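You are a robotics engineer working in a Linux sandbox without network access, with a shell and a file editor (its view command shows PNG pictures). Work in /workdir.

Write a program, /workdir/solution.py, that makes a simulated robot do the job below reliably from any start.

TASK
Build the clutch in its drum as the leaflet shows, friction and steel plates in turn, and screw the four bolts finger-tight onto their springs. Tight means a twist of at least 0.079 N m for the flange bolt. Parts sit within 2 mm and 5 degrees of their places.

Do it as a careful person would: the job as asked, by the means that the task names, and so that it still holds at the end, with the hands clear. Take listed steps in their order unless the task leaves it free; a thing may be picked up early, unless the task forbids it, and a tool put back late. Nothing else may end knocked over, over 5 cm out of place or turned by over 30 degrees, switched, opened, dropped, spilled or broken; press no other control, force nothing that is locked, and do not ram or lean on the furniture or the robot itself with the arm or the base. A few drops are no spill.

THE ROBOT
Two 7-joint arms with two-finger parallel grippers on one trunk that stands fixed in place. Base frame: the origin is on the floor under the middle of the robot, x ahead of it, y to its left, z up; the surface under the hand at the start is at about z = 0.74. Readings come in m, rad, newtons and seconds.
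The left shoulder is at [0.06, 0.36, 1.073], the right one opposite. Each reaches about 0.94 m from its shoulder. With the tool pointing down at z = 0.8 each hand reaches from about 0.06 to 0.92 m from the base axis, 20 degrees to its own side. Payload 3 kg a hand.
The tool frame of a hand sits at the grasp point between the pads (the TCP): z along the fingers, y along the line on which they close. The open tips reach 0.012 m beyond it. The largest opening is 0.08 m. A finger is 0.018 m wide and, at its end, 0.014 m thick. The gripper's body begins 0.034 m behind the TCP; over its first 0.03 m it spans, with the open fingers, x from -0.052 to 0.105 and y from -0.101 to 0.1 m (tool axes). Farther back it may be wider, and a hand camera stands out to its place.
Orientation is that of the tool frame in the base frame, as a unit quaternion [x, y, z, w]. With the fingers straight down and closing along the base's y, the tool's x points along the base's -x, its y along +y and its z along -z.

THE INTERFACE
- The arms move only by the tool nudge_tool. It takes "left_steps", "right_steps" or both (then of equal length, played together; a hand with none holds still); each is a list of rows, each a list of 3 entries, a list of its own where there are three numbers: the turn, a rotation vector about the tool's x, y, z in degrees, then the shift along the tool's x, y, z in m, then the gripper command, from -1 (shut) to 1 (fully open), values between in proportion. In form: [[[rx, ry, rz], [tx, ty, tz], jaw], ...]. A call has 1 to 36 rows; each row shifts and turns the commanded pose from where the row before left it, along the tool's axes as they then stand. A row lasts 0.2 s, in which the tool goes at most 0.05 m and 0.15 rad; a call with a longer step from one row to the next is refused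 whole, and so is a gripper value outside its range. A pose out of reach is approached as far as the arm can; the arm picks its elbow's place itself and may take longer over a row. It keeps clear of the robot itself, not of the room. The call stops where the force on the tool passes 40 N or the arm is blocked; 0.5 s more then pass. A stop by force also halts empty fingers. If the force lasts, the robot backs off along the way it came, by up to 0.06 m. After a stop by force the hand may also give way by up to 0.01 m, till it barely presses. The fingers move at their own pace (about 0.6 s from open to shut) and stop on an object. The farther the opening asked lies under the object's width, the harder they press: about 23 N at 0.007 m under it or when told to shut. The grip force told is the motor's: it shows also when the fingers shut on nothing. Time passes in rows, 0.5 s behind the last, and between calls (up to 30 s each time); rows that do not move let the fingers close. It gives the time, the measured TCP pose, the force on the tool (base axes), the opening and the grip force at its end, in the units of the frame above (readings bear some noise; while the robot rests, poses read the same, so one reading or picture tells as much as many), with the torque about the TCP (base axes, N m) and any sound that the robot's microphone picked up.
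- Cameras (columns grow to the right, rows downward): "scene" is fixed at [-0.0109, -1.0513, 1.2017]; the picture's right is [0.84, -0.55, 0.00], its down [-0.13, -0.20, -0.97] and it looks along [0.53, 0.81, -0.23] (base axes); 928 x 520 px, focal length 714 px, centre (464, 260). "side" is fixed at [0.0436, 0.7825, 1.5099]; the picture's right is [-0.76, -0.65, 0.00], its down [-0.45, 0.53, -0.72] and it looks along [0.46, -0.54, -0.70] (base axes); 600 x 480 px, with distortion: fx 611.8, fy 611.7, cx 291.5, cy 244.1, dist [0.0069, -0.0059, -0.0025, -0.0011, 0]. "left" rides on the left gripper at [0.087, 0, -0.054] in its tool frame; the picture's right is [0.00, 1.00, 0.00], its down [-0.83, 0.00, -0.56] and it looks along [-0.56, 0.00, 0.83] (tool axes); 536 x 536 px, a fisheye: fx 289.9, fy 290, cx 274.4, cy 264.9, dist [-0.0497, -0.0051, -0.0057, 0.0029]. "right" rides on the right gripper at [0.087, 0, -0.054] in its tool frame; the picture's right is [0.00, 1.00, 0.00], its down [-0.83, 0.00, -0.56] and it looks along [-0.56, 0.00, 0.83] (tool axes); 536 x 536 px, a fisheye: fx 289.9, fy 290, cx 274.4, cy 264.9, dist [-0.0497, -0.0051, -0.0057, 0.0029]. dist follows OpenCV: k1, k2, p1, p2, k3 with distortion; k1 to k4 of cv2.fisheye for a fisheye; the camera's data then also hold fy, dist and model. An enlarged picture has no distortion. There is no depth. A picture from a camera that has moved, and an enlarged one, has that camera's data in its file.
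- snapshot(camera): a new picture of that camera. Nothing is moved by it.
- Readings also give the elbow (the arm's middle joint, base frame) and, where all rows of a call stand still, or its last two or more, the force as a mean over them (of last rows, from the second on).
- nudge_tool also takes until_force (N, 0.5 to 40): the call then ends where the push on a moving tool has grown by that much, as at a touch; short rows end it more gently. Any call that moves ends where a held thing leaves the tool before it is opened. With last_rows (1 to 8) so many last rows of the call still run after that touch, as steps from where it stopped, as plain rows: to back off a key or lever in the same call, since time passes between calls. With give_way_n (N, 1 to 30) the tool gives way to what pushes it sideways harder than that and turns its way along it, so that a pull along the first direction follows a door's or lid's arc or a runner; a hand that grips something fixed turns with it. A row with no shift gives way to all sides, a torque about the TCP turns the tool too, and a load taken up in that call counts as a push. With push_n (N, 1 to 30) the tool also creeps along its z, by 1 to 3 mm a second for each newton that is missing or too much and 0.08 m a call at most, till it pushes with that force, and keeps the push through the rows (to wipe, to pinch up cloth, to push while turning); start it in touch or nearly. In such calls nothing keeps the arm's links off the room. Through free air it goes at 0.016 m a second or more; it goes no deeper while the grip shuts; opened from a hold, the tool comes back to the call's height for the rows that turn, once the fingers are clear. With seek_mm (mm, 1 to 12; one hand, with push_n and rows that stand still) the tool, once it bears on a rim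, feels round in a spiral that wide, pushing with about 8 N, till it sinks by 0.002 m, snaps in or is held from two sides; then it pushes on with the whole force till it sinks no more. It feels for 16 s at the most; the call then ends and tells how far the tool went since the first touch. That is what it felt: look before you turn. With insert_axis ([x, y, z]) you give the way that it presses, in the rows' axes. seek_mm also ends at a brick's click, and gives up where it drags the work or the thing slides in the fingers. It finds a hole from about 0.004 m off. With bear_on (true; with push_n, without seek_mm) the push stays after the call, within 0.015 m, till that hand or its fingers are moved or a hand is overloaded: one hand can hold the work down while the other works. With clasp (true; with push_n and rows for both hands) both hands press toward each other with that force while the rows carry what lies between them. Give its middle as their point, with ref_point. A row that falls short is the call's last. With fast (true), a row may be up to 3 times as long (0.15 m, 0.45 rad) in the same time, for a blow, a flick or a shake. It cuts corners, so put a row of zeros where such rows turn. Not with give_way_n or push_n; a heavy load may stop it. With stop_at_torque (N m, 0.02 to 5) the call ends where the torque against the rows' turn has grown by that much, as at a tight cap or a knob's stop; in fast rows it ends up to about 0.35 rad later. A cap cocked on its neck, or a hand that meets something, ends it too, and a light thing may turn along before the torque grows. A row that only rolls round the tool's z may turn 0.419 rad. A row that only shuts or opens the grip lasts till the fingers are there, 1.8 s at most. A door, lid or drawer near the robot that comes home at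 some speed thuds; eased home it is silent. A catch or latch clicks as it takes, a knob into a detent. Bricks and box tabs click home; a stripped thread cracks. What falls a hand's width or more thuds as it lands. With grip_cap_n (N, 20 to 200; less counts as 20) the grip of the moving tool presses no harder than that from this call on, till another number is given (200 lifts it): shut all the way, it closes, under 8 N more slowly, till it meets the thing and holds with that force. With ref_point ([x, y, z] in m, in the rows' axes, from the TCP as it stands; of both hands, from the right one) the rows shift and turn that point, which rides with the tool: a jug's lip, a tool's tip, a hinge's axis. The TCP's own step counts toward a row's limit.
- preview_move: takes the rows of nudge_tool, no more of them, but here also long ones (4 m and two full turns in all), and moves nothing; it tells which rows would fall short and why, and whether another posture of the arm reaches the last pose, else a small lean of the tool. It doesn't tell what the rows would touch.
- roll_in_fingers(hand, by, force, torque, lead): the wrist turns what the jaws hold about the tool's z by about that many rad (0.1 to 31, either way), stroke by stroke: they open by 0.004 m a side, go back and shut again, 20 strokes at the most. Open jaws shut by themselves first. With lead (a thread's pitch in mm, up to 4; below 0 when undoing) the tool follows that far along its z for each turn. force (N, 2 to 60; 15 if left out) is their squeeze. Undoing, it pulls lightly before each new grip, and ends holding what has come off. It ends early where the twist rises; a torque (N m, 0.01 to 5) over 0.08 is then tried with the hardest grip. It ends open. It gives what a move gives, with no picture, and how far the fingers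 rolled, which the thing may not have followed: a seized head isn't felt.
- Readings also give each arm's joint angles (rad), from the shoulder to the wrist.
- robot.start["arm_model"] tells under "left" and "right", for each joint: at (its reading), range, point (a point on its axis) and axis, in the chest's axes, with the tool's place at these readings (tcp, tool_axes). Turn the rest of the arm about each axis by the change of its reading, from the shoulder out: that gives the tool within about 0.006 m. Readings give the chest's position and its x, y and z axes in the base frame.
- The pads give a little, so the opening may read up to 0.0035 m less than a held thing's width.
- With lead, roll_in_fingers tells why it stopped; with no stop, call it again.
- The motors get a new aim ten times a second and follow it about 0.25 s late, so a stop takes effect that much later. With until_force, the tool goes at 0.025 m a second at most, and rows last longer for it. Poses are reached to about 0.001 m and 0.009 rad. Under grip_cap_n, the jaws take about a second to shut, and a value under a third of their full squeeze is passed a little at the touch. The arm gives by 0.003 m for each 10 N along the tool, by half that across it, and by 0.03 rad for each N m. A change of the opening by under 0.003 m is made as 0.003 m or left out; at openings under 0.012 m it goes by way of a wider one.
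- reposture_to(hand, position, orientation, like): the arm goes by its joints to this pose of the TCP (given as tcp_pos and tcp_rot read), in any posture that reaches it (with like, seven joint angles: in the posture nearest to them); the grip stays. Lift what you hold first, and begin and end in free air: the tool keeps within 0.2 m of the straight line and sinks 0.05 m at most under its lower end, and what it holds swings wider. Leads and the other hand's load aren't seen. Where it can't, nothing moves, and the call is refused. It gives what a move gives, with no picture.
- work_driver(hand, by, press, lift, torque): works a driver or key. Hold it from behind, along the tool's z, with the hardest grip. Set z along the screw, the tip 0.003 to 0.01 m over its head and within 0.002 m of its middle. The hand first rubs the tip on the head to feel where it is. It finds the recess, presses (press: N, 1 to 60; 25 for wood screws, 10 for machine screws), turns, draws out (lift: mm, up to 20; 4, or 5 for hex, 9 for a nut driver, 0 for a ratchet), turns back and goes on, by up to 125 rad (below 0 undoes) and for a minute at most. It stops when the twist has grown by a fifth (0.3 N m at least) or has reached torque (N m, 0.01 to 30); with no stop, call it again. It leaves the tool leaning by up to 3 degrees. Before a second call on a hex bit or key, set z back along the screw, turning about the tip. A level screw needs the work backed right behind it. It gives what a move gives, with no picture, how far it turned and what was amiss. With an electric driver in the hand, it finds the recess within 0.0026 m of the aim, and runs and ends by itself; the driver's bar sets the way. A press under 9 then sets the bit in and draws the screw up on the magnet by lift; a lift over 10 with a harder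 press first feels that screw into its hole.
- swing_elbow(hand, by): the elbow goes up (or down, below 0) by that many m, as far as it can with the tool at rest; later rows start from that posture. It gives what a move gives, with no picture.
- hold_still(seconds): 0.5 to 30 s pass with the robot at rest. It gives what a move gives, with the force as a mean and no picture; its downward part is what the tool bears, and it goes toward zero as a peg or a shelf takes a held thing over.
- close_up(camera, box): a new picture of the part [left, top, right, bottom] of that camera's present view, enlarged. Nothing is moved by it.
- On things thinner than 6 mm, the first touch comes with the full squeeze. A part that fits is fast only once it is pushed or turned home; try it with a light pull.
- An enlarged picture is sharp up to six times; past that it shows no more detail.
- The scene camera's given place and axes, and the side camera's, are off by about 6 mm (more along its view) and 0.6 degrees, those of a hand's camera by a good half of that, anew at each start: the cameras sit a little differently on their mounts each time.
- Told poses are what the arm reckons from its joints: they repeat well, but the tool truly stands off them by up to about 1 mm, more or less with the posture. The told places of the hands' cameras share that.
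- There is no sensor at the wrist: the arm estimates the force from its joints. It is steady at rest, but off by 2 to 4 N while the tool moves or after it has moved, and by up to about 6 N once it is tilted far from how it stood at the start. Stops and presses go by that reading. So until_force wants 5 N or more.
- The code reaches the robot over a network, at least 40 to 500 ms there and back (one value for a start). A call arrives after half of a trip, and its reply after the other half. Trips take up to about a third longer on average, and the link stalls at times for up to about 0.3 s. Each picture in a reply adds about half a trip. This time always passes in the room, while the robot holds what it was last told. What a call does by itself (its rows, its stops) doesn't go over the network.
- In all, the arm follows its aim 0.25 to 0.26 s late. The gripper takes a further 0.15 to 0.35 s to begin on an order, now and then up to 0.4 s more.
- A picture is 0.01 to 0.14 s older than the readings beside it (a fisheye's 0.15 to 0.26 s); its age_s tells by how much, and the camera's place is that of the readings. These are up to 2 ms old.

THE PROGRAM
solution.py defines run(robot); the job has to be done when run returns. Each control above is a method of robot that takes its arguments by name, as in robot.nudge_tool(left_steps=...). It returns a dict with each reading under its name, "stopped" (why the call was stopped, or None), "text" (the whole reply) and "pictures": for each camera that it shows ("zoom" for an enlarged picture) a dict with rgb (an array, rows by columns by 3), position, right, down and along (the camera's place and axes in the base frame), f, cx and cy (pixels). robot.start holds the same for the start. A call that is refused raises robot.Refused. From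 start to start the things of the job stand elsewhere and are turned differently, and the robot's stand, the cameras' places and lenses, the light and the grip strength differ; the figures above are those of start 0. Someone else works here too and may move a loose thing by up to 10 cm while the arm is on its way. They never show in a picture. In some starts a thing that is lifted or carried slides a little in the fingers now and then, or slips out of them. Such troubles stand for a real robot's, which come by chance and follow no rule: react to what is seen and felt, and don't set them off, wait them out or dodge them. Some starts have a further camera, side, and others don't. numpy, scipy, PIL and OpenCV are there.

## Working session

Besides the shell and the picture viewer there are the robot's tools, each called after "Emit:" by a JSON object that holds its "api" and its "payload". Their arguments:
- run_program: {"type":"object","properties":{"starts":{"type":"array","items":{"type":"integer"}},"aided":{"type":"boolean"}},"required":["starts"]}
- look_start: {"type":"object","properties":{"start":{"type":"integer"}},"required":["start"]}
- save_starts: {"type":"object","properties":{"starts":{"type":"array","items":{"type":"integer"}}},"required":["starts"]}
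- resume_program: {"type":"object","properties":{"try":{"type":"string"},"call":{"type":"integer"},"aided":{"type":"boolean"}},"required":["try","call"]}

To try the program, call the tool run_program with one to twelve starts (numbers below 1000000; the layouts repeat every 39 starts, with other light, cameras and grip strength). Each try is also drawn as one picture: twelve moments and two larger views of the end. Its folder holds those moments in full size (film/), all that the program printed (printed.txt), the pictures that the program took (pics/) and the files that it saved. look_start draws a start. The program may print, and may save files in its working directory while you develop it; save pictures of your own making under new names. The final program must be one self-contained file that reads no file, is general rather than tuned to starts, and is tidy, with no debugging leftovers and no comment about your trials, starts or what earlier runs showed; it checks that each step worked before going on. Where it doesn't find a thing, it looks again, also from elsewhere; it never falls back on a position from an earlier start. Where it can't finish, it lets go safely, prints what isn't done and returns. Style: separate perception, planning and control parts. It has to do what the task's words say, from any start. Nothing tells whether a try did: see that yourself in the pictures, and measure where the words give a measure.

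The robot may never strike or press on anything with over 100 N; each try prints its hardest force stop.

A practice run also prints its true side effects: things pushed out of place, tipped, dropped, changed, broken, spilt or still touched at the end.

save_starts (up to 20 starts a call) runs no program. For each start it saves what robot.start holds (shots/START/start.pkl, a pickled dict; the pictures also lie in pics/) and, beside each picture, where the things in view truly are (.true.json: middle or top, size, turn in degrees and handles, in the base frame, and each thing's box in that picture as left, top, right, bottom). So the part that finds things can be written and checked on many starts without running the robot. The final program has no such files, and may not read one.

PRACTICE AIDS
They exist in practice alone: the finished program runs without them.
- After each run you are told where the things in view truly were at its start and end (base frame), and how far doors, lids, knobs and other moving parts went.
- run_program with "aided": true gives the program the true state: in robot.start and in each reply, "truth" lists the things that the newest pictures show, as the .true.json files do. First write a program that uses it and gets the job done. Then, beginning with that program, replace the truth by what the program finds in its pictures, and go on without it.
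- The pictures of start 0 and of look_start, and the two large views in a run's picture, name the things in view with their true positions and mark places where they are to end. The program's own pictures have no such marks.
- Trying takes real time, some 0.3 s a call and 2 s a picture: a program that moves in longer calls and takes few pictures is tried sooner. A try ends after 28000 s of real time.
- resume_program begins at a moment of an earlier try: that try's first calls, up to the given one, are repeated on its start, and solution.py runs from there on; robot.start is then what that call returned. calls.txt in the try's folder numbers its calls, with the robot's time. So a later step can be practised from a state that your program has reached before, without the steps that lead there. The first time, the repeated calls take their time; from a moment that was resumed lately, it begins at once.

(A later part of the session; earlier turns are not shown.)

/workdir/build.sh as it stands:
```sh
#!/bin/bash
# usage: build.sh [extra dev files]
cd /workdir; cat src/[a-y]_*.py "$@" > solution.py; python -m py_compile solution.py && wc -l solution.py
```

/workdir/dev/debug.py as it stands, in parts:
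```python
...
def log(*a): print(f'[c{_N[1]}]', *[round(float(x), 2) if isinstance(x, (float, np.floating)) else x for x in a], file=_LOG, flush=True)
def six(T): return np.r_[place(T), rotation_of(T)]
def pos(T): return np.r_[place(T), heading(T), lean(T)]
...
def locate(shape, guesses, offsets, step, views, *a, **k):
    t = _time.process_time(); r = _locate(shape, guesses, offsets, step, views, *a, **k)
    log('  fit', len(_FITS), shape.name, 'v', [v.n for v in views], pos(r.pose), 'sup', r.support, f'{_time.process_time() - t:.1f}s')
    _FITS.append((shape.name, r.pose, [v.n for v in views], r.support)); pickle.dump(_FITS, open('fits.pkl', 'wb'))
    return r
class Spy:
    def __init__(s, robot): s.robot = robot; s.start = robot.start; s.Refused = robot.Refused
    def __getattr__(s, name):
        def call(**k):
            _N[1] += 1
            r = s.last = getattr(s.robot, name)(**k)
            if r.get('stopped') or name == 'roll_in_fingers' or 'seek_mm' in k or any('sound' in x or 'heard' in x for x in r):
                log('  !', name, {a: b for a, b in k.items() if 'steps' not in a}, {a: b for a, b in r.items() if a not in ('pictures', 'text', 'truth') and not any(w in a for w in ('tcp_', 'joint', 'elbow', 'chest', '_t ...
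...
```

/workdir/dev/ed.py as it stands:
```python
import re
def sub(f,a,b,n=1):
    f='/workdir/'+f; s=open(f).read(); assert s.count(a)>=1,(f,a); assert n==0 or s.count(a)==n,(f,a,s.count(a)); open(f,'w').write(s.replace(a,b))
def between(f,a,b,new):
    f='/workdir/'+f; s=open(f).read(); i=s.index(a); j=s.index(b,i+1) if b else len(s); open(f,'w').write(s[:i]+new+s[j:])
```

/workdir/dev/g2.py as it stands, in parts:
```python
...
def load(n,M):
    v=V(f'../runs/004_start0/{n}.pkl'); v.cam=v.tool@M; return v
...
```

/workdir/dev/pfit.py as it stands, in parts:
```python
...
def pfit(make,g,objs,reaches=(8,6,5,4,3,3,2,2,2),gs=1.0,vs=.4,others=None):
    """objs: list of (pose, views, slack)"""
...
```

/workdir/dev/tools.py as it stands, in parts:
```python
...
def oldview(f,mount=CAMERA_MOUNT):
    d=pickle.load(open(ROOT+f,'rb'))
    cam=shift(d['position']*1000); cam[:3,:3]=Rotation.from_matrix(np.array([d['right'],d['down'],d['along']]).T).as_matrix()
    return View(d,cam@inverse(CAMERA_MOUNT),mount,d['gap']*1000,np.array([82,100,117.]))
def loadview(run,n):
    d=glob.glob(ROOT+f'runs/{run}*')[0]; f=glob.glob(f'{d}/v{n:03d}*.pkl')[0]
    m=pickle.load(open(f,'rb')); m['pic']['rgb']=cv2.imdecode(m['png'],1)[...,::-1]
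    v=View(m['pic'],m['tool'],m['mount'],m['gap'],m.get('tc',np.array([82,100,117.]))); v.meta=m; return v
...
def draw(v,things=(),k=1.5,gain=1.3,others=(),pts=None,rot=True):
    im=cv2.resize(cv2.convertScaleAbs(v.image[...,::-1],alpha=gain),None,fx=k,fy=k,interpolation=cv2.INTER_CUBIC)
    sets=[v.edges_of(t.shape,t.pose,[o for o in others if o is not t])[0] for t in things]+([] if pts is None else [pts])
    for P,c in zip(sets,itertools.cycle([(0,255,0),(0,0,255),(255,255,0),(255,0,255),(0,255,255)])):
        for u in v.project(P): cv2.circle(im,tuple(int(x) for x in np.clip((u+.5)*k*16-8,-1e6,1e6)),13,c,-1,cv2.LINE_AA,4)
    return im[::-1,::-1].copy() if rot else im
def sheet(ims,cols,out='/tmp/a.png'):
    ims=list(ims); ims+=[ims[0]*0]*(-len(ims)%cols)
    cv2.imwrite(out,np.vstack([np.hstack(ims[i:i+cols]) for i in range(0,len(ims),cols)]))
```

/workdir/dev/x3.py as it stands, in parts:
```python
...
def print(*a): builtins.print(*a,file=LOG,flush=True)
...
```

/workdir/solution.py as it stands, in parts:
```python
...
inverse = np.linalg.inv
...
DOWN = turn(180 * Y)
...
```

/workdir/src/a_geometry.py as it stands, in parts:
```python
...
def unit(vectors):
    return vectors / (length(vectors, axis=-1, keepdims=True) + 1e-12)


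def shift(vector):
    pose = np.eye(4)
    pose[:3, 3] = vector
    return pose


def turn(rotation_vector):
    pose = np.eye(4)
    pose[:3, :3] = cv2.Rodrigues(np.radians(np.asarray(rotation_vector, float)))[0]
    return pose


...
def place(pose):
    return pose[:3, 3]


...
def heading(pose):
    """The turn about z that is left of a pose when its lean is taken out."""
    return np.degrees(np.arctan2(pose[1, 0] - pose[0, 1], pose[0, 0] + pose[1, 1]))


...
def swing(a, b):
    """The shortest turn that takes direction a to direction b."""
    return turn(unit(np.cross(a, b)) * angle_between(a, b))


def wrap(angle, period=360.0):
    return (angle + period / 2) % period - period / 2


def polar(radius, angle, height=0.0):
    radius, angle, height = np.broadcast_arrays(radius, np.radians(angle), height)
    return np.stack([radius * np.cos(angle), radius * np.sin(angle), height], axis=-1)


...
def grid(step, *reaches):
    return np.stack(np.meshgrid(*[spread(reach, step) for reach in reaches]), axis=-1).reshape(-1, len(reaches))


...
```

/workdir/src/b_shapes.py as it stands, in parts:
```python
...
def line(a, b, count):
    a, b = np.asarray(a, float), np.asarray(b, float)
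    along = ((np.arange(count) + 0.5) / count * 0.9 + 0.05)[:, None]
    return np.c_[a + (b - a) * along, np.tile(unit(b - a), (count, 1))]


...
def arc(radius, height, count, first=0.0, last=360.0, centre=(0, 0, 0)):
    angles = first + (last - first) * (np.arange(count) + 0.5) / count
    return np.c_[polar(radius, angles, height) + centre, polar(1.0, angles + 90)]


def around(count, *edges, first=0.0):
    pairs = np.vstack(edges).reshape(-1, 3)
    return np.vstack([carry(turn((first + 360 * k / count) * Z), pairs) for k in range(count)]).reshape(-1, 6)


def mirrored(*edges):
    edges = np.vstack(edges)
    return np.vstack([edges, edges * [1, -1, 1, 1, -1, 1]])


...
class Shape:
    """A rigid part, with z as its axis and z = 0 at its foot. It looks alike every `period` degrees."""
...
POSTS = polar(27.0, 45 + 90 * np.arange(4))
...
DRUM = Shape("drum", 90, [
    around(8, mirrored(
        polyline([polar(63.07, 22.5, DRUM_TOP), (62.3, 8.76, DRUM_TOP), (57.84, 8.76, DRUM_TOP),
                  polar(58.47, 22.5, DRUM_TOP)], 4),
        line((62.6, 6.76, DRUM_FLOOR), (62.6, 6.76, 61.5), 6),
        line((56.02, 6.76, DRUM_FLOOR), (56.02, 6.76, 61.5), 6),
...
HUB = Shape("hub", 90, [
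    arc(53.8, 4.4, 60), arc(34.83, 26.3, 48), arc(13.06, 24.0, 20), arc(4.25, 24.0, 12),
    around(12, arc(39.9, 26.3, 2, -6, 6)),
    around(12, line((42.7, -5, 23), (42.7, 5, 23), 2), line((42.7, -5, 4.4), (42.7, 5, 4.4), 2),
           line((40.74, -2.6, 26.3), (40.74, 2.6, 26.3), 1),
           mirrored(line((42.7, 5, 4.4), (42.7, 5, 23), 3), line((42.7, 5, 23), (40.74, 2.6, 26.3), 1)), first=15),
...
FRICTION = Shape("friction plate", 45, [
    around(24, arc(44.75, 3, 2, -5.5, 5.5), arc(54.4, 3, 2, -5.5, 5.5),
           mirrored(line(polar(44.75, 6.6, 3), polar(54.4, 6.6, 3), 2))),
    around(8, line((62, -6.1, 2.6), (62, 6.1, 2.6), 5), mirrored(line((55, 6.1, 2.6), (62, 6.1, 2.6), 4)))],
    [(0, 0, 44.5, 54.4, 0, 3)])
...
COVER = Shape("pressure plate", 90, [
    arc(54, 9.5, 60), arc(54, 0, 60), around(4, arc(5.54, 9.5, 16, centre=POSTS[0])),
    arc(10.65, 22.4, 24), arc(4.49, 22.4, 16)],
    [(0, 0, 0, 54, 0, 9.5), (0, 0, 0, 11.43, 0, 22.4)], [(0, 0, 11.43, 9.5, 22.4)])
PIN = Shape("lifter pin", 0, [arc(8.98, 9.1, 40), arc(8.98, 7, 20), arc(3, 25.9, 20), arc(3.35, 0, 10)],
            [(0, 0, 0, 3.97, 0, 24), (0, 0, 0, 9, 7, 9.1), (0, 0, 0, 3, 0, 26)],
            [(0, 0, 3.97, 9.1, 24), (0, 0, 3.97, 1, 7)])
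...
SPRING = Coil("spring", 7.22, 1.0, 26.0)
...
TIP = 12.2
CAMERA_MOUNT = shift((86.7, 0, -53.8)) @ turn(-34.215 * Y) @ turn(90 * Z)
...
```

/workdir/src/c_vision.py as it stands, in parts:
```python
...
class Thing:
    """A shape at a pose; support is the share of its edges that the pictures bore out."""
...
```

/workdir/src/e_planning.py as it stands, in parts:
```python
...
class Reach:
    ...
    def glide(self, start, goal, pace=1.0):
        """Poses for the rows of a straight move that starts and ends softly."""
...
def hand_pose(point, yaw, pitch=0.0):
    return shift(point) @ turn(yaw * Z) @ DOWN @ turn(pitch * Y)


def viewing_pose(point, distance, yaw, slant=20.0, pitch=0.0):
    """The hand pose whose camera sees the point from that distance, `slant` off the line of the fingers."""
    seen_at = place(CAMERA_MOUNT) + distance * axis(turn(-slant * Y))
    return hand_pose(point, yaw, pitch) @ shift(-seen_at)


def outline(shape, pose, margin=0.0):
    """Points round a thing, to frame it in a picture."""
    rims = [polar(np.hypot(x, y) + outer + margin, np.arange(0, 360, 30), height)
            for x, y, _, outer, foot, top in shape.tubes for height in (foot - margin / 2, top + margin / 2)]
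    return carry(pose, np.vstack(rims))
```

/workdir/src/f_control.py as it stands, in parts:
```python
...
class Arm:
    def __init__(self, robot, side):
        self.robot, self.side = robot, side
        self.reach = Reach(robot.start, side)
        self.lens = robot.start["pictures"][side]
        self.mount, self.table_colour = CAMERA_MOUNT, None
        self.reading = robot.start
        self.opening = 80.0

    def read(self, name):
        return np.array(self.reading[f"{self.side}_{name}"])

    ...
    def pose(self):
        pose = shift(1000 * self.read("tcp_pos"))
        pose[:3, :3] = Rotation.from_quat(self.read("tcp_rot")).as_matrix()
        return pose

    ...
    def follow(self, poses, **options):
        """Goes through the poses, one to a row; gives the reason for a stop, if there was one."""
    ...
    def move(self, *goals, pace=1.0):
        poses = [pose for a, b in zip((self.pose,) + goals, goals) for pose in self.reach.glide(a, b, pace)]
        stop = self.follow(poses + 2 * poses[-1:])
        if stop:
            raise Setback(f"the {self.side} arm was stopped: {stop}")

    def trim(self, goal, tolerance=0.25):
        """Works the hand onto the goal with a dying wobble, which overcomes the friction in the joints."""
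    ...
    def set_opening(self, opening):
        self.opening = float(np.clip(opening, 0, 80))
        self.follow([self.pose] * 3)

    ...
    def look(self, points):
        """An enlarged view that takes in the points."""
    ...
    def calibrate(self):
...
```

```bash
cd /workdir && cat > /tmp/t.py <<'E'
exec(open('/workdir/dev/ed.py').read())
between('src/b_shapes.py','FRICTION = Shape','COVER =','''FRICTION = Shape("friction plate", 45, [
    around(24, arc(44.54, 3, 2, -5.5, 5.5), arc(54.2, 3, 2, -5.5, 5.5),
           mirrored(line(polar(44.54, 6.63, 3), polar(54.2, 6.63, 3), 2))),
    around(8, line((61.7, -6.06, 2.8), (61.7, 6.06, 2.8), 7), mirrored(line((55, 6.06, 2.8), (61.7, 6.06, 2.8), 5)))],
    [(0, 0, 44.3, 54.3, 0, 3)])

STEEL = Shape("steel plate", 30, [
    arc(54, 2, 84),
    around(12, arc(43.63, 2, 4, 9, 21), line((40.75, -4.66, 2), (40.75, 4.66, 2), 4),
           mirrored(line((40.75, 4.66, 2), (43.35, 4.66, 2), 2)))],
    [(0, 0, 43.6, 54, 0, 2)])

''')
E
python /tmp/t.py; cat > dev/e2lib.py <<'E'

SEAT=(20,20,2,.5,.5,20); FREE=(5,5,5,8,8,8)
def spin(T,period,step): return [T@turn(a*Z) for a in np.arange(-period/2,period/2,step)] if period else [T]
def st(a,tag): log(tag,pos(a.pose@DOWN),'F',a.read('wrist_force'),'gap',a.gap,a.read('grasp_force'),'t',a.reading['time'])
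def up(T,h): return shift(h*Z)@T
def at(T,z): return up(T,z-T[2,3])
def P(x,y,z,a=0): return shift((x,y,z))@turn(a*Z)
def nearyaw(Ts,yaw,f=lambda T:T): return min(Ts,key=lambda T:abs(wrap(heading(f(T)@DOWN)-yaw)))
def inhand(A,shape,H):
    T=A.pose; v=A.look(outline(shape,T@H,6))
    h=locate(shape,[v.tool@turn(a*Y)@H for a in(-8,-4,0,4,8)],grid(1,5,1,7)@T[:3,:3].T,1,[v],FREE)
    H1=inverse(v.tool)@h.pose; log('inhand',six(H1@inverse(H))); return H1
def pick(A,shape,T,grasps,wide,yaw,rng=4,slack=SEAT,per=8):
    g=nearyaw([T@g for g in grasps],yaw); V=viewing_pose(place(T),190,yaw,20)
    A.opening=80; A.move(at(A.pose,910),at(V,910),V)
    th=locate(shape,spin(T,per,per/6),grid(1.5,rng,rng,0),1.5,[A.look(outline(shape,T,12))],slack)
    g=nearyaw([th.pose@g for g in grasps],yaw)
    A.opening=wide; A.move(at(g,max(A.pose[2,3],g[2,3]+40)),up(g,25)); A.trim(up(g,25),.4); log(A.follow(A.reach.glide(A.pose,g,.2),until_force=7)); log('miss',six(inverse(g)@A.pose))
    A.set_opening(0); st(A,'shut'); H=inverse(A.pose)@th.pose
    A.move(up(g,60),pace=.5)
    return inhand(A,shape,H)
def see_drum(A,drum,others):
    d=locate(DRUM,[drum.pose],grid(1,1,1,1),1,[A.look(outline(DRUM,drum.pose,10))],(3,3,3,.1,.1,.5),others,tries=1); log('drum again',six(inverse(drum.pose)@d.pose)); return d
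def put(A,shape,H,drum,rel,approach,drop,others,release=True,yaw=None):
    if yaw is not None: rel=nearyaw([rel@turn(a*Z) for a in np.arange(0,360,shape.period or 2)],yaw,lambda r:drum.pose@r@inverse(H))
    G=up(drum.pose@rel,approach)@inverse(H); A.move(at(A.pose,890),at(G,890),G,pace=.7)
    H=inhand(A,shape,H); d=see_drum(A,drum,others+[Thing(shape,A.pose@H)]); goal=d.pose@rel
    G=up(goal,approach)@inverse(H); A.trim(G); st(A,'over')
    E=up(goal,drop)@inverse(H); log(A.follow(A.reach.glide(A.pose,E,.1),until_force=7)); st(A,'down'); log('miss',six(inverse(E)@A.pose))
    if release: A.set_opening(A.gap+9); A.move(up(A.pose,40),pace=.5)
    return goal
def check(A,shape,goal,drum,others):
    A.opening=80; A.move(viewing_pose(place(drum.pose)+40*Z,200,0,10)); v=A.look(outline(DRUM,drum.pose,0))
    d=locate(DRUM,[drum.pose],grid(1,1,1,1),1,[v],(3,3,3,.1,.1,.5),[Thing(shape,goal)]+others,tries=1)
    h=locate(shape,[goal],grid(1,1,1,10),1,[v],(3,3,5,3,3,3),[d]+others); log('PLACED',shape.name,pos(inverse(d.pose)@h.pose))
    return h
def lay(A,H,goal):
    G=goal@inverse(H); A.move(at(A.pose,870),at(G,870),up(G,10),pace=.7); log(A.follow(A.reach.glide(A.pose,up(G,-1),.1),until_force=6)); log('miss',six(inverse(G)@A.pose))
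    A.set_opening(A.gap+12); A.move(up(A.pose,100),pace=.6); A.move(hand_pose((400,-450,1000),0))
fg=[turn(45*k*Z)@shift((0,52.5,TIP-2.5))@DOWN for k in range(8)]
sg=lambda d=2.5:[turn(30*k*Z)@shift((0,47.4,TIP-d))@DOWN for k in range(12)]
rg=lambda z,n=72,a0=0:[turn((a0+360/n*k)*Z)@shift((TIP+z)*Z)@DOWN for k in range(n)]
E
cat > dev/e2.py <<'E'
def run(robot):
    robot=Spy(robot); L,R=Arm(robot,'left'),Arm(robot,'right')
    for a in(L,R):
        a.move(hand_pose((360,300*a.reach.outward,860),0,17)); log('cal',a.calibrate(),six(a.mount@inverse(CAMERA_MOUNT)),a.table_colour)
    D=P(748.5,150.75,740); L.move(at(L.pose,950),viewing_pose(place(D)+40*Z,230,0,15))
    drum=locate(DRUM,spin(D,8,2),grid(2,6,6,0),2,[L.look(outline(DRUM,D,22))],(20,20,5,.5,.5,20))
    H=pick(L,HUB,P(581,235,740,-86),[turn((45+90*k)*Z)@shift(42*Z)@DOWN for k in range(4)],80,-40)
    for i in range(2): robot.hold_still(seconds=10); H=inhand(L,HUB,H)
    hub=check(L,HUB,put(L,HUB,H,drum,shift(33.3*Z),38,-1,[],yaw=-45),drum,[])
    z=37.3
    for shape,T in[(FRICTION,P(547,416,756.6,-97)),(STEEL,P(606,-85,756.6,-85)),(FRICTION,P(566,562,756.6,-83)),(STEEL,P(606,-225,756.6,-75)),(FRICTION,P(697,396,756.6,-69)),(STEEL,None),(FRICTION,P(716,543,756.6,-55))]:
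        if T is None:
            H=pick(R,STEEL,P(758,-85,756.6,-65),sg(),30,90); T=nearyaw([P(380,-40,740,a) for a in range(0,360,2)],90,lambda T:T@inverse(H)); lay(R,H,up(T,2.5))
            H=pick(L,STEEL,T,sg(0),30,60,per=30)
        else: H=pick(L,shape,T,[g@turn(180*Z) for g in(fg if shape is FRICTION else sg())],32,-90)
        if z<40: robot.hold_still(seconds=10); H=inhand(L,shape,H)
        check(L,shape,put(L,shape,H,drum,shift(z*Z),87-z,68.5-z,[hub],yaw=0),drum,[hub]); z+=shape.height
    H=pick(L,PIN,P(503,-114,740),rg(16),24,0,per=0)
    pin=check(L,PIN,put(L,PIN,H,drum,shift((33.3+24-7)*Z),12,0,[hub],yaw=0),drum,[hub])
    T=shift((843,-260,747))@swing(Z,unit(np.array([.1,-.02,1])))@turn(-146*Z)@turn(45*Z)
    log('END')
E
./build.sh dev/debug.py dev/e2lib.py dev/e2.py
```

```text
721 solution.py
```

Emit:
{"api": "run_program", "payload": {"starts": [0], "aided": true}}

```text
start 0: the program crashed; ended at 380 s after 157 calls; force stops 0; side effects: none; picture: runs/009_start0/film.png
truly, at the start (base frame, m): splined hub middle [0.581, 0.235, 0.763], turned -86.0 degrees; brown friction plate middle [0.547, 0.416, 0.758], turned -97.0 degrees; steel plate middle [0.606, -0.085, 0.758], turned -85.0 degrees; brown friction plate middle [0.566, 0.562, 0.758], turned -83.0 degrees; steel plate middle [0.606, -0.225, 0.758], turned -75.0 degrees; brown friction plate middle [0.697, 0.396, 0.758], turned -69.0 degrees; steel plate middle [0.758, -0.085, 0.758], turned -65.0 degrees; brown friction plate middle [0.716, 0.543, 0.758], turned -55.0 degrees; webbed pressure plate middle [0.843, -0.26, 0.758], turned -146.0 degrees; lifter pin middle [0.503, -0.114, 0.753], turned 84.0 degrees; blue spring middle [0.693, 0.206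, 0.761], turned 157.0 degrees; blue spring middle [0.425, 0.083, 0.753], turned 82.0 degrees; blue spring middle [0.678, 0.032, 0.753], turned -164.0 degrees; blue spring middle [0.459, 0.087, 0.753], turned -3.0 degrees; flange bolt middle [0.774, 0.044, 0.754], turned 100.0 degrees; flange bolt middle [0.721, 0.073, 0.762], turned 90.0 degrees
truly, at the end (base frame, m): splined hub middle [0.747, 0.15, 0.797], turned -90.0 degrees; brown friction plate middle [0.747, 0.15, 0.779], turned 0.0 degrees; steel plate middle [0.747, 0.15, 0.782], turned 0.0 degrees; brown friction plate middle [0.747, 0.15, 0.784], turned 0.0 degrees; steel plate middle [0.747, 0.15, 0.786], turned 0.0 degrees; brown friction plate middle [0.747, 0.149, 0.788], turned 0.0 degrees; steel plate middle [0.388, -0.045, 0.741], turned -60.0 degrees; brown friction plate middle [0.717, 0.543, 0.758], turned -55.0 degrees; webbed pressure plate middle [0.843, -0.26, 0.758], turned -146.0 degrees; lifter pin middle [0.503, -0.114, 0.753], turned 84.0 degrees; blue spring middle [0.693, 0.206, 0.761], turned 157.0 degrees; blue spring middle [0.425, 0.083, 0.753], turned 82.0 degrees; blue spring middle [0.678, 0.032, 0.753], turned -164.0 degrees; blue spring middle [0.459, 0.087, 0.753], turned -3.0 degrees; flange bolt middle [0.774, 0.044, 0.754], turned 100.0 degrees; flange bolt middle [0.721, 0.073, 0.762], turned 90.0 degrees
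Traceback (most recent call last):
  File "solution.py", line 714, in run
    H=pick(L,STEEL,T,sg(0),30,60,per=30)
  File "solution.py", line 678, in pick
    A.move(up(g,60),pace=.5)
    ~~~~~~^^^^^^^^^^^^^^^^^^
  File "solution.py", line 587, in move
    raise Setback(f"the {self.side} arm was stopped: {stop}")
<run_path>.Setback: the left arm was stopped: stopped in row 4 (left hand): the held thing left the tool; the commanded pose is now the measured one
```

```bash
cd /workdir && grep -v "fit\|None\|over\|drum again" runs/009_start0/log.txt | cut -c1-170; grep "fit" runs/009_start0/log.txt | tail -4
```

```text
[c7] cal 0.89 [ 1.55 -0.92  2.99  0.1   0.24 -0.28] [139.53 135.61 131.6 ]
[c14] cal 0.93 [-2.68 -0.19  1.33 -0.05  0.3   0.13] [166.95 159.83 154.81]
[c23] miss [ 0.51  0.55 -0.19 -0.01 -0.18 -0.16]
[c24] shut [581.9  236.8  782.   -41.94   0.11] F [-0.5 -0.9  1.3] gap 64.3 22.7 t 45.5
[c26] inhand [-0.    0.65  0.41 -0.09 -0.02 -0.03]
[c28] inhand [ 0.01  0.   -0.    0.02  0.   -0.02]
[c30] inhand [ 0.01 -0.01 -0.   -0.    0.    0.02]
[c32] inhand [-0.05  0.02  0.02  0.02  0.02 -0.04]
[c36] down [747.7  150.5  816.   -45.39   0.26] F [ 0.7 -0.7  0.9] gap 64.3 22.6 t 86.8
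[c36] miss [-0.27  0.11 -0.92 -0.08  0.03 -0.14]
[c40] PLACED hub [ -0.19   0.24  33.07 -89.97   0.2 ]
[c45] miss [ 0.01  0.33  0.75 -0.12  0.2   0.27]
[c46] shut [496.1  423.4  765.9  -98.28   0.47] F [-0.4 -1.   1.8] gap 17.5 23.6 t 109.2
[c48] inhand [-0.75  0.13  0.47 -0.28  0.19 -0.19]
[c50] inhand [-0.01  0.03 -0.03  0.04  0.01 -0.07]
[c52] inhand [-0.05  0.03 -0.04  0.1   0.   -0.06]
[c57] down [747.4   97.   819.2   -0.92   0.26] F [ 0.  -1.1  0.1] gap 17.5 23.4 t 144.1
[c57] miss [-0.49 -0.34 -0.21 -0.04 -0.01 -0.25]
[c61] PLACED friction plate [ 0.55  0.36 37.14 -0.04  0.32]
[c67] miss [-0.12 -0.1   0.47  0.18  0.23  0.23]
[c68] shut [560.   -88.7  765.6  -85.79   0.32] F [ 1.8 -0.6  1.2] gap 12.8 23.0 t 168.7
[c70] inhand [-0.57  0.42 -0.31 -0.1   0.12 -0.05]
[c72] inhand [-0.03 -0.02 -0.05  0.08  0.02 -0.06]
[c77] down [747.5  102.5  819.    -0.57   0.36] F [-0.6 -0.3  1. ] gap 12.8 23.1 t 191.8
[c77] miss [-0.45  0.09 -0.34 -0.22  0.08 -0.36]
[c81] PLACED steel plate [-0.06  0.37 40.34  0.6   1.08]
[c85] miss [ 0.01  0.26 -0.27  0.09  0.05 -0.  ]
[c86] shut [514.7  557.9  767.2  -84.41   0.32] F [-0.5 -1.9  1.2] gap 17.5 23.2 t 210.0
[c88] inhand [-1.03  0.22  0.39 -0.19 -0.32 -0.27]
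[c90] inhand [-0.02 -0.01  0.02  0.06 -0.01 -0.12]
[c93] down [746.5   97.1  820.    -1.38   0.47] F [-0.9 -0.3  1.9] gap 17.5 23.0 t 226.8
[c93] miss [-0.02 -0.18  0.1  -0.03 -0.11 -0.03]
[c97] PLACED friction plate [ 0.06 -0.13 41.7   0.08  0.16]
[c103] miss [ 0.27  0.65  0.18  0.31 -0.16 -0.03]
[c104] shut [ 560.8  -237.2   766.    -75.62    0.23] F [-1.1 -0.7  0.8] gap 12.8 23.5 t 251.5
[c106] inhand [-0.87  0.44 -0.02 -0.1   0.02 -0.02]
[c108] inhand [ 0.17  0.17  2.13  1.33 -0.37  0.08]
[c113] down [746.3  102.1  820.9   -0.46   0.67] F [ 0.  -0.9  0.5] gap 12.8 22.4 t 274.1
[c113] miss [ 0.28 -0.09 -0.32  0.34  0.03 -0.04]
[c117] PLACED steel plate [-0.4  -0.11 45.53 -0.01  0.52]
[c124] miss [-0.4  -0.04 -2.76 -0.3   0.14  0.03]
[c125] shut [649.9  378.3  769.3  -70.05   0.67] F [ 0.  -0.7  5.3] gap 17.5 23.1 t 302.1
[c127] inhand [-0.96  0.55  0.09 -0.02  0.1  -0.26]
[c129] inhand [ 0.06 -0.02 -0.04  0.06 -0.01 -0.02]
[c134] down [747.6  97.  822.6  -0.8   0.7] F [ 0.4 -1.   0.7] gap 17.5 23.3 t 324.3
[c134] miss [-0.22 -0.26 -0.33  0.09  0.14 -0.11]
[c138] PLACED friction plate [ 0.11 -0.51 46.09  0.07  0.17]
[c142] miss [ 0.25 -0.02 -0.75  0.19 -0.05 -0.21]
[c143] shut [710.3  -79.9  765.9   84.73   0.32] F [-0.2 -1.4 -0.3] gap 12.8 23.2 t 343.1
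[c145] inhand [-0.84  0.04  0.    0.02  0.1  -0.18]
[c147]   ! nudge_tool {'until_force': 6} {'stopped': "stopped in row 4 (right hand): the force on the tool changed by as much as was asked; the commanded pose now lies on
[c147] stopped in row 4 (right hand): the force on the tool changed by as much as was asked; the commanded pose now lies on the row's line, as far along as the tool got
[c147] miss [-0.5   0.21 -0.54 -0.11  0.06  0.03]
[c155]   ! nudge_tool {'until_force': 7} {'stopped': "stopped in row 5 (left hand): the force on the tool changed by as much as was asked; the commanded pose now lies on 
[c155] stopped in row 5 (left hand): the force on the tool changed by as much as was asked; the commanded pose now lies on the row's line, as far along as the tool got
[c155] miss [ 0.17 -0.33 -1.13  0.14  0.09 -0.29]
[c156] shut [339.3  -16.7  753.    59.59   0.36] F [ 0.  -0.9  0.3] gap 12.8 23.7 t 378.8
[c157]   ! nudge_tool {} {'stopped': 'stopped in row 4 (left hand): the held thing left the tool; the commanded pose is now the measured one', 'time': 380.0, 'stopped in 
[c138]   fit 39 friction plate v [41] [747.41 150.17 787.01  -0.56   0.17] sup 0.9 0.2s
[c140]   fit 40 steel plate v [42] [757.71 -84.41 756.32 -65.15   0.05] sup 0.91 0.2s
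[c145]   fit 41 steel plate v [43] [758.08 -84.48 816.31 -65.11   0.34] sup 0.78 0.3s
[c152]   fit 42 steel plate v [44] [379.76 -40.54 739.75 -60.7    0.21] sup 0.97 0.2s
```

```bash
cd /workdir && cat > dev/e3.py <<'E'
def setup(robot):
    robot=Spy(robot); L,R=Arm(robot,'left'),Arm(robot,'right')
    for a,m in((L,[ 1.55,-0.92,2.99,0.1,0.24,-0.28]),(R,[-2.68,-0.19,1.33,-0.05,0.3,0.13])):
        a.mount=shift(m[:3])@turn(m[3:])@CAMERA_MOUNT; a.table_colour=np.array([82,100,117.])
    return robot,L,R,Thing(DRUM,P(747.3,150.3,740.6,-.6)),Thing(HUB,P(747.3,150.3,773.7,-.6))
def run(robot):
    robot,L,R,drum,hub=setup(robot); log(list(robot.start),list(robot.start['pictures']))
    T=P(388,-45,740,-60)
    for k in range(4):
        try:
            H=pick(L,STEEL,T,sg(0),30,60,per=30,rng=15); L.move(shift((0,60,0))@L.pose,L.pose); H=inhand(L,STEEL,H)
            if k==3: break
            T=P(380,-40,740,-60); G=T@inverse(H); L.move(up(G,4)); L.set_opening(26)
        except Setback as e: log('LOST',e)
    check(L,STEEL,put(L,STEEL,H,drum,shift(50*Z),37,18.5,[hub],yaw=0),drum,[hub])
    H=pick(L,FRICTION,P(717,543,756.6,-55),[g@turn(180*Z) for g in fg],32,-90)
    check(L,FRICTION,put(L,FRICTION,H,drum,shift(52*Z),35,16.5,[hub],yaw=0),drum,[hub])
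    H=pick(L,PIN,P(503,-114,740),rg(16),24,0,per=8)
    pin=check(L,PIN,put(L,PIN,H,drum,shift((33.1+24-7)*Z),14,0,[hub],yaw=0),drum,[hub])
    Hs=np.array([[816.42,-254.97,760.2],[847.56,-233.99,757.92],[868.57,-265.44,754.2],[837.25,-286.43,757.48]])
    ex=unit(Hs[0]+Hs[1]-Hs[2]-Hs[3]); ez=unit(np.cross(Hs[1]-Hs[3],Hs[0]-Hs[2])); ex=unit(ex-ez*(ex@ez)); T=shift(Hs.mean(0)-9.5*ez); T[:3,:3]=np.c_[ex,np.cross(ez,ex),ez]
    H=pick(R,COVER,T,rg(13.5,4),40,0,slack=FREE); T=nearyaw([P(380,-40,740,a) for a in range(0,360,90)],90,lambda T:T@inverse(H)); lay(R,H,T)
    H=pick(L,COVER,T,rg(13.5,4),40,0)
    cover=check(L,COVER,put(L,COVER,H,drum,shift(54*Z),30,0,[hub],yaw=0),drum,[hub])
    for T,k in((P(693,206,748),0),(P(425,83,740),3),(P(459,87,740),1),(P(678,32,740),2)):
        H=pick(L,SPRING,T,rg(16.5),28,-45 if k==0 else 0,per=8)
        check(L,SPRING,put(L,SPRING,H,drum,shift(POSTS[k]+63.5*Z),22,1,[hub,cover],yaw=(45,-45)[k%2]),drum,[hub,cover])
    log('END')
E
sed -i 's/self.lens = robot.start\["pictures"\]\[side\]/self.lens = robot.start["pictures"][side]/' src/f_control.py; ./build.sh dev/debug.py dev/e2lib.py dev/e3.py
```

```text
728 solution.py
```

Emit:
{"api": "resume_program", "payload": {"try": "009_start0", "call": 157}}

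```text
start 0: the program crashed; ended at 380 s after 0 calls; force stops 0; side effects: none; picture: runs/010_start0/film.png
truly, at the start (base frame, m): splined hub middle [0.581, 0.235, 0.763], turned -86.0 degrees; brown friction plate middle [0.547, 0.416, 0.758], turned -97.0 degrees; steel plate middle [0.606, -0.085, 0.758], turned -85.0 degrees; brown friction plate middle [0.566, 0.562, 0.758], turned -83.0 degrees; steel plate middle [0.606, -0.225, 0.758], turned -75.0 degrees; brown friction plate middle [0.697, 0.396, 0.758], turned -69.0 degrees; steel plate middle [0.758, -0.085, 0.758], turned -65.0 degrees; brown friction plate middle [0.716, 0.543, 0.758], turned -55.0 degrees; webbed pressure plate middle [0.843, -0.26, 0.758], turned -146.0 degrees; lifter pin middle [0.503, -0.114, 0.753], turned 84.0 degrees; blue spring middle [0.693, 0.206, 0.761], turned 157.0 degrees; blue spring middle [0.425, 0.083, 0.753], turned 82.0 degrees; blue spring middle [0.678, 0.032, 0.753], turned -164.0 degrees; blue spring middle [0.459, 0.087, 0.753], turned -3.0 degrees; flange bolt middle [0.774, 0.044, 0.754], turned 100.0 degrees; flange bolt middle [0.721, 0.073, 0.762], turned 90.0 degrees
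truly, at the end (base frame, m): splined hub middle [0.747, 0.15, 0.797], turned -90.0 degrees; brown friction plate middle [0.747, 0.15, 0.779], turned 0.0 degrees; steel plate middle [0.747, 0.15, 0.782], turned 0.0 degrees; brown friction plate middle [0.747, 0.15, 0.784], turned 0.0 degrees; steel plate middle [0.747, 0.15, 0.786], turned 0.0 degrees; brown friction plate middle [0.747, 0.149, 0.788], turned 0.0 degrees; steel plate middle [0.388, -0.045, 0.741], turned -60.0 degrees; brown friction plate middle [0.717, 0.543, 0.758], turned -55.0 degrees; webbed pressure plate middle [0.843, -0.26, 0.758], turned -146.0 degrees; lifter pin middle [0.503, -0.114, 0.753], turned 84.0 degrees; blue spring middle [0.693, 0.206, 0.761], turned 157.0 degrees; blue spring middle [0.425, 0.083, 0.753], turned 82.0 degrees; blue spring middle [0.678, 0.032, 0.753], turned -164.0 degrees; blue spring middle [0.459, 0.087, 0.753], turned -3.0 degrees; flange bolt middle [0.774, 0.044, 0.754], turned 100.0 degrees; flange bolt middle [0.721, 0.073, 0.762], turned 90.0 degrees
Traceback (most recent call last):
  File "solution.py", line 707, in run
    robot,L,R,drum,hub=setup(robot); log(list(robot.start),list(robot.start['pictures']))
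                       ~~~~~^^^^^^^
  File "solution.py", line 702, in setup
    robot=Spy(robot); L,R=Arm(robot,'left'),Arm(robot,'right')
                          ~~~^^^^^^^^^^^^^^
  File "solution.py", line 552, in __init__
    self.lens = robot.start["pictures"][side]
                ~~~~~~~~~~~~~~~~~~~~~~~^^^^^^
KeyError: 'left'
```

```bash
cd /workdir && python - <<'E'
exec(open('/workdir/dev/ed.py').read())
sub('dev/debug.py',"    def __init__(s, robot): s.robot = robot; s.start = robot.start; s.Refused = robot.Refused\n","""    def __init__(s, robot):
        s.robot = robot; s.start = dict(robot.start); s.Refused = robot.Refused
        if 'left' not in s.start['pictures']:
            r = {h: s.snapshot(camera=h) for h in ('left', 'right')}
            s.start = {**s.start, **s.hold_still(seconds=0.5), 'pictures': {h: r[h]['pictures'][h] for h in r}}
""")
E
./build.sh dev/debug.py dev/e2lib.py dev/e3.py
```

```text
732 solution.py
```

Emit:
{"api": "resume_program", "payload": {"try": "009_start0", "call": 157}}

```text
start 0: the program crashed; ended at 575 s after 94 calls; force stops 0; side effects: none; picture: runs/011_start0/film.png
truly, at the start (base frame, m): splined hub middle [0.581, 0.235, 0.763], turned -86.0 degrees; brown friction plate middle [0.547, 0.416, 0.758], turned -97.0 degrees; steel plate middle [0.606, -0.085, 0.758], turned -85.0 degrees; brown friction plate middle [0.566, 0.562, 0.758], turned -83.0 degrees; steel plate middle [0.606, -0.225, 0.758], turned -75.0 degrees; brown friction plate middle [0.697, 0.396, 0.758], turned -69.0 degrees; steel plate middle [0.758, -0.085, 0.758], turned -65.0 degrees; brown friction plate middle [0.716, 0.543, 0.758], turned -55.0 degrees; webbed pressure plate middle [0.843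, -0.26, 0.758], turned -146.0 degrees; lifter pin middle [0.503, -0.114, 0.753], turned 84.0 degrees; blue spring middle [0.693, 0.206, 0.761], turned 157.0 degrees; blue spring middle [0.425, 0.083, 0.753], turned 82.0 degrees; blue spring middle [0.678, 0.032, 0.753], turned -164.0 degrees; blue spring middle [0.459, 0.087, 0.753], turned -3.0 degrees; flange bolt middle [0.774, 0.044, 0.754], turned 100.0 degrees; flange bolt middle [0.721, 0.073, 0.762], turned 90.0 degrees
truly, at the end (base frame, m): splined hub middle [0.747, 0.15, 0.797], turned -90.0 degrees; brown friction plate middle [0.748, 0.15, 0.779], turned 0.0 degrees; brown friction plate middle [0.747, 0.15, 0.784], turned 0.0 degrees; brown friction plate middle [0.747, 0.149, 0.788], turned 0.0 degrees; steel plate middle [0.389, -0.044, 0.741], turned -59.0 degrees; brown friction plate middle [0.747, 0.151, 0.791], turned 45.0 degrees; webbed pressure plate middle [0.843, -0.26, 0.758], turned -146.0 degrees; lifter pin middle [0.747, 0.15, 0.804], turned 82.0 degrees; blue spring middle [0.693, 0.206, 0.761], turned 157.0 degrees; blue spring middle [0.425, 0.083, 0.753], turned 82.0 degrees; blue spring middle [0.678, 0.032, 0.753], turned -164.0 degrees; blue spring middle [0.459, 0.087, 0.753], turned -3.0 degrees; flange bolt middle [0.774, 0.044, 0.754], turned 100.0 degrees; flange bolt middle [0.721, 0.073, 0.762], turned 90.0 degrees; flange bolt middle [0.497, -0.069, 0.754], turned -3.0 degrees; flange bolt middle [0.477, -0.164, 0.754], turned -139.0 degrees
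Traceback (most recent call last):
  File "solution.py", line 726, in run
    H=pick(R,COVER,T,rg(13.5,4),40,0,slack=FREE); T=nearyaw([P(380,-40,740,a) for a in range(0,360,90)],90,lambda T:T@inverse(H)); lay(R,H,T)
  File "solution.py", line 680, in pick
    A.opening=wide; A.move(at(g,max(A.pose[2,3],g[2,3]+40)),up(g,25)); A.trim(up(g,25),.4); log(A.follow(A.reach.glide(A.pose,g,.2),until_force=7)); log('miss',six(inverse(g)@A.pose))
                                                                       ~~~~~~^^^^^^^^^^^^^
  File "solution.py", line 596, in trim
    self.follow([step @ goal for step in wobble] + [goal] * 2)
    ~~~~~~~~~~~^^^^^^^^^^^^^^^^^^^^^^^^^^^^^^^^^^^^^^^^^^^^^^^
  File "solution.py", line 578, in follow
    self.reading = self.robot.nudge_tool(**{f"{self.side}_steps": rows[first:first + 36]}, **options)
                   ~~~~~~~~~~~~~~~~~~~~~^^^^^^^^^^^^^^^^^^^^^^^^^^^^^^^^^^^^^^^^^^^^^^^^^^^^^^^^^^^^^
  File "solution.py", line 658, in call
    r = s.last = getattr(s.robot, name)(**k)
                 ~~~~~~~~~~~~~~~~~~~~~~^^^^^
Refused: row 1 steps farther than a row can; nothing moved
```

```bash
cd /workdir && grep -v "None\|over\|drum\|  ! " runs/011_start0/log.txt | cut -c1-150 | tail -n +2; cat runs/011_start0/calls.txt | tail -4 | cut -c1-400
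```

```text
[c5]   fit 0 steel plate v [0] [388.4  -45.57 740.01 -60.3    0.17] sup 0.97 0.3s
[c7] miss [ 0.44 -0.41 -0.77 -0.24 -0.36 -0.15]
[c8] shut [347.7  -22.4  752.8   59.84   0.11] F [-0.1 -0.6  4.4] gap 12.8 23.4 t 391.9
[c9] LOST the left arm was stopped: stopped in row 4 (left hand): the held thing left the tool; the commanded pose is now the measured one
[c11]   fit 1 steel plate v [1] [397.82 -51.38 740.02 -60.46   0.23] sup 0.98 0.2s
[c14] miss [-0.4   0.3  -0.71  0.01 -0.22  0.21]
[c15] shut [357.3  -27.1  752.8   59.33   0.16] F [ 1.3 -0.5  4.2] gap 12.8 23.2 t 405.7
[c17]   fit 2 steel plate v [2] [397.26 -51.79 798.9  -60.71   0.23] sup 0.9 0.2s
[c17] inhand [-0.07 -0.38 -0.02 -0.03 -0.02  0.13]
[c19]   fit 3 steel plate v [3] [397.14 -51.83 798.56 -60.25   0.65] sup 0.9 0.2s
[c19] inhand [ 0.01  0.06 -0.01 -0.    0.01 -0.01]
[c23]   fit 4 steel plate v [4] [380.84 -39.14 739.87 -60.23   0.19] sup 0.97 0.2s
[c25] miss [ 0.33  0.02 -0.94  0.05  0.23 -0.08]
[c26] shut [340.1  -15.5  752.9   59.84   0.26] F [ 0.6 -0.3  4.2] gap 12.8 23.0 t 424.2
[c28]   fit 5 steel plate v [5] [380.6  -38.71 797.55 -60.31   0.71] sup 0.9 0.2s
[c28] inhand [-0.05 -0.52 -0.24  0.05 -0.03 -0.06]
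[c30]   fit 6 steel plate v [6] [380.46 -38.8  797.54 -60.31   0.7 ] sup 0.88 0.2s
[c30] inhand [ 0.01  0.03 -0.02 -0.04 -0.01 -0.01]
[c34]   fit 7 steel plate v [7] [380.25 -39.88 739.87 -59.89   0.18] sup 0.96 0.3s
[c39] miss [ 0.09 -0.22 -0.71  0.05 -0.19  0.01]
[c40] shut [339.3  -16.5  752.7   60.1    0.26] F [ 1.  -0.5  4. ] gap 12.8 22.6 t 452.8
[c41] LOST the left arm was stopped: stopped in row 4 (left hand): the held thing left the tool; the commanded pose is now the measured one
[c43]   fit 8 steel plate v [8] [ 740.91  150.39  820.71 -120.83    8.07] sup 0.18 0.2s
[c43] inhand [3.86 0.13 7.07 0.07 7.79 0.06]
[c48] down [750.6  196.7  830.6   -0.46   7.91] F [ 0.8 -0.6  0.5] gap 0.0 16.8 t 474.2
[c48] miss [-0.34 -0.59 -0.44  0.19  0.12 -0.12]
[c52]   fit 11 steel plate v [10] [ 747.42  150.06  789.21 -121.17    0.64] sup 0.64 0.1s
[c52] PLACED steel plate [  -0.21   -0.52   47.68 -120.52    0.71]
[c54]   fit 12 friction plate v [11] [717.82 544.17 757.52 -55.95   0.37] sup 0.92 0.3s
[c56] miss [-0.54 -0.26  0.25 -0.15 -0.1   0.18]
[c57] shut [ 666.    553.6   767.   -101.12    0.34] F [ 0.2 -0.8 -0.9] gap 17.5 23.1 t 492.1
[c59]   fit 13 friction plate v [12] [718.02 543.51 817.19 -55.63   0.86] sup 0.83 0.2s
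[c59] inhand [-1.48 -0.13  0.33 -0.1   0.24 -0.33]
[c61]   fit 14 friction plate v [13] [750.1  151.03 826.95  44.58   0.17] sup 0.75 0.2s
[c61] inhand [ 0.06 -0.05 -0.06  0.08 -0.   -0.06]
[c66] down [747.2   98.4  819.9   -0.92   0.46] F [-1.4 -0.8  0.8] gap 17.5 22.8 t 515.9
[c66] miss [-0.42  0.83 -0.37  0.12 -0.1  -0.31]
[c70]   fit 17 friction plate v [15] [747.48 151.26 790.47  44.5    0.14] sup 0.88 0.2s
[c70] PLACED friction plate [-0.53  0.6  49.29 45.14  0.28]
[c72]   fit 18 lifter pin v [16] [ 503.62 -114.45  740.95    1.33    0.1 ] sup 0.94 0.2s
[c76] miss [-0.03  0.23  0.05 -0.04 -0.37  0.07]
[c77] shut [ 503.6  -114.3   769.1     1.26    0.46] F [0.2 0.7 1.5] gap 6.8 23.2 t 539.6
[c79]   fit 19 lifter pin v [17] [ 503.69 -113.99  800.55    1.83    0.04] sup 0.92 0.2s
[c79] inhand [-0.14  0.13  0.31  0.03 -0.21  0.  ]
[c81]   fit 20 lifter pin v [18] [748.27 148.98 802.54  -1.11   0.48] sup 0.89 0.2s
[c81] inhand [ 0.   -0.02  0.01 -0.08  0.21 -0.  ]
[c86] down [747.7  149.8  820.7   -1.15   0.41] F [ 0.2 -2.1  2.4] gap 6.8 23.3 t 561.0
[c86] miss [-0.1   0.11 -0.9   0.26  0.    0.41]
[c90]   fit 23 lifter pin v [20] [747.57 151.   792.96  -0.66   0.11] sup 0.77 0.1s
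[c90] PLACED lifter pin [-0.13  0.09 51.71 -0.01  0.12]
[c92]   fit 24 pressure plate v [21] [ 841.49 -259.76  746.65  123.41    7.44] sup 0.83 0.2s
247 566.7 s close_up
248 572.2 s nudge_tool
249 572.5 s close_up
250 574.7 s nudge_tool
```

```bash
cd /workdir && cat > /tmp/t.py <<'E'
exec(open('/workdir/dev/pfit.py').read())
ML,MR=loadview('011',20).meta['mount'],loadview('011',21).meta['mount']
F=pickle.load(open('runs/011_start0/fits.pkl','rb'))
def cover(g):
    R,zt,hr,br,bt,bz,ci,w,r1,zr,R0,z0=g
    return Shape('c',90,[arc(R, zt, 60), arc(R0, z0, 60), around(4, arc(hr, zt, 16, centre=POSTS[0])),arc(bt, bz, 24), arc(ci, bz, 16),around(4,mirrored(line((13,w,zr),(r1,w,zr),8)),line((r1,-w,zr),(r1,w,zr),2))],
    [(0, 0, 0, R, 0, zt), (0, 0, 0, br, 0, bz)], [(0, 0, br, zt+3, bz-1)])
g=[54,9.5,5.54,11.43,10.65,22.4,4.49,2,49,12.5,54,0]
vs=[oldview(f'runs/004_start0/pp{i}.pkl',MR) for i in range(4)]+[loadview('011',21)]; objs=[]
for v in vs:
    t=locate(COVER,[F[24][1]],grid(1,3,3,3),1,[v],(5,5,5,3,3,3)); print(six(t.pose),t.support); objs.append((t.pose,[v],(1,1,1,1,1,1)))
_,o=pfit(cover,g,objs,reaches=(5,4,3,3,2,2,2))
sheet([draw(v,[t],k=1.1,gain=1.5) for v,t,_ in o]+[draw(loadview('011',18),[Thing(PIN,F[20][1])],k=1.1)],3)
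E
python /tmp/t.py
```

```text
[ 841.32 -259.99  745.74    8.76    2.49  123.22] 0.8399339430403001
[ 841.7  -259.77  746.76    8.62    2.5   123.19] 0.8472906403940886
[ 841.48 -260.02  746.75    8.82    2.33  123.31] 0.8235294117647058
[ 841.96 -260.17  746.1     8.79    2.47  123.13] 0.7819148936170213
[ 841.49 -259.76  746.66    8.75    2.48  123.21] 0.8416667175292969
[53.97, 9.52, 5.53, 11.45, 10.65, 22.49, 4.4, 1.76, 48.97, 12.47, 53.96, -0.04]
 res [0.14 0.17 0.15 0.19 0.13] z [745.76 746.79 746.71 746.1  746.69]
```

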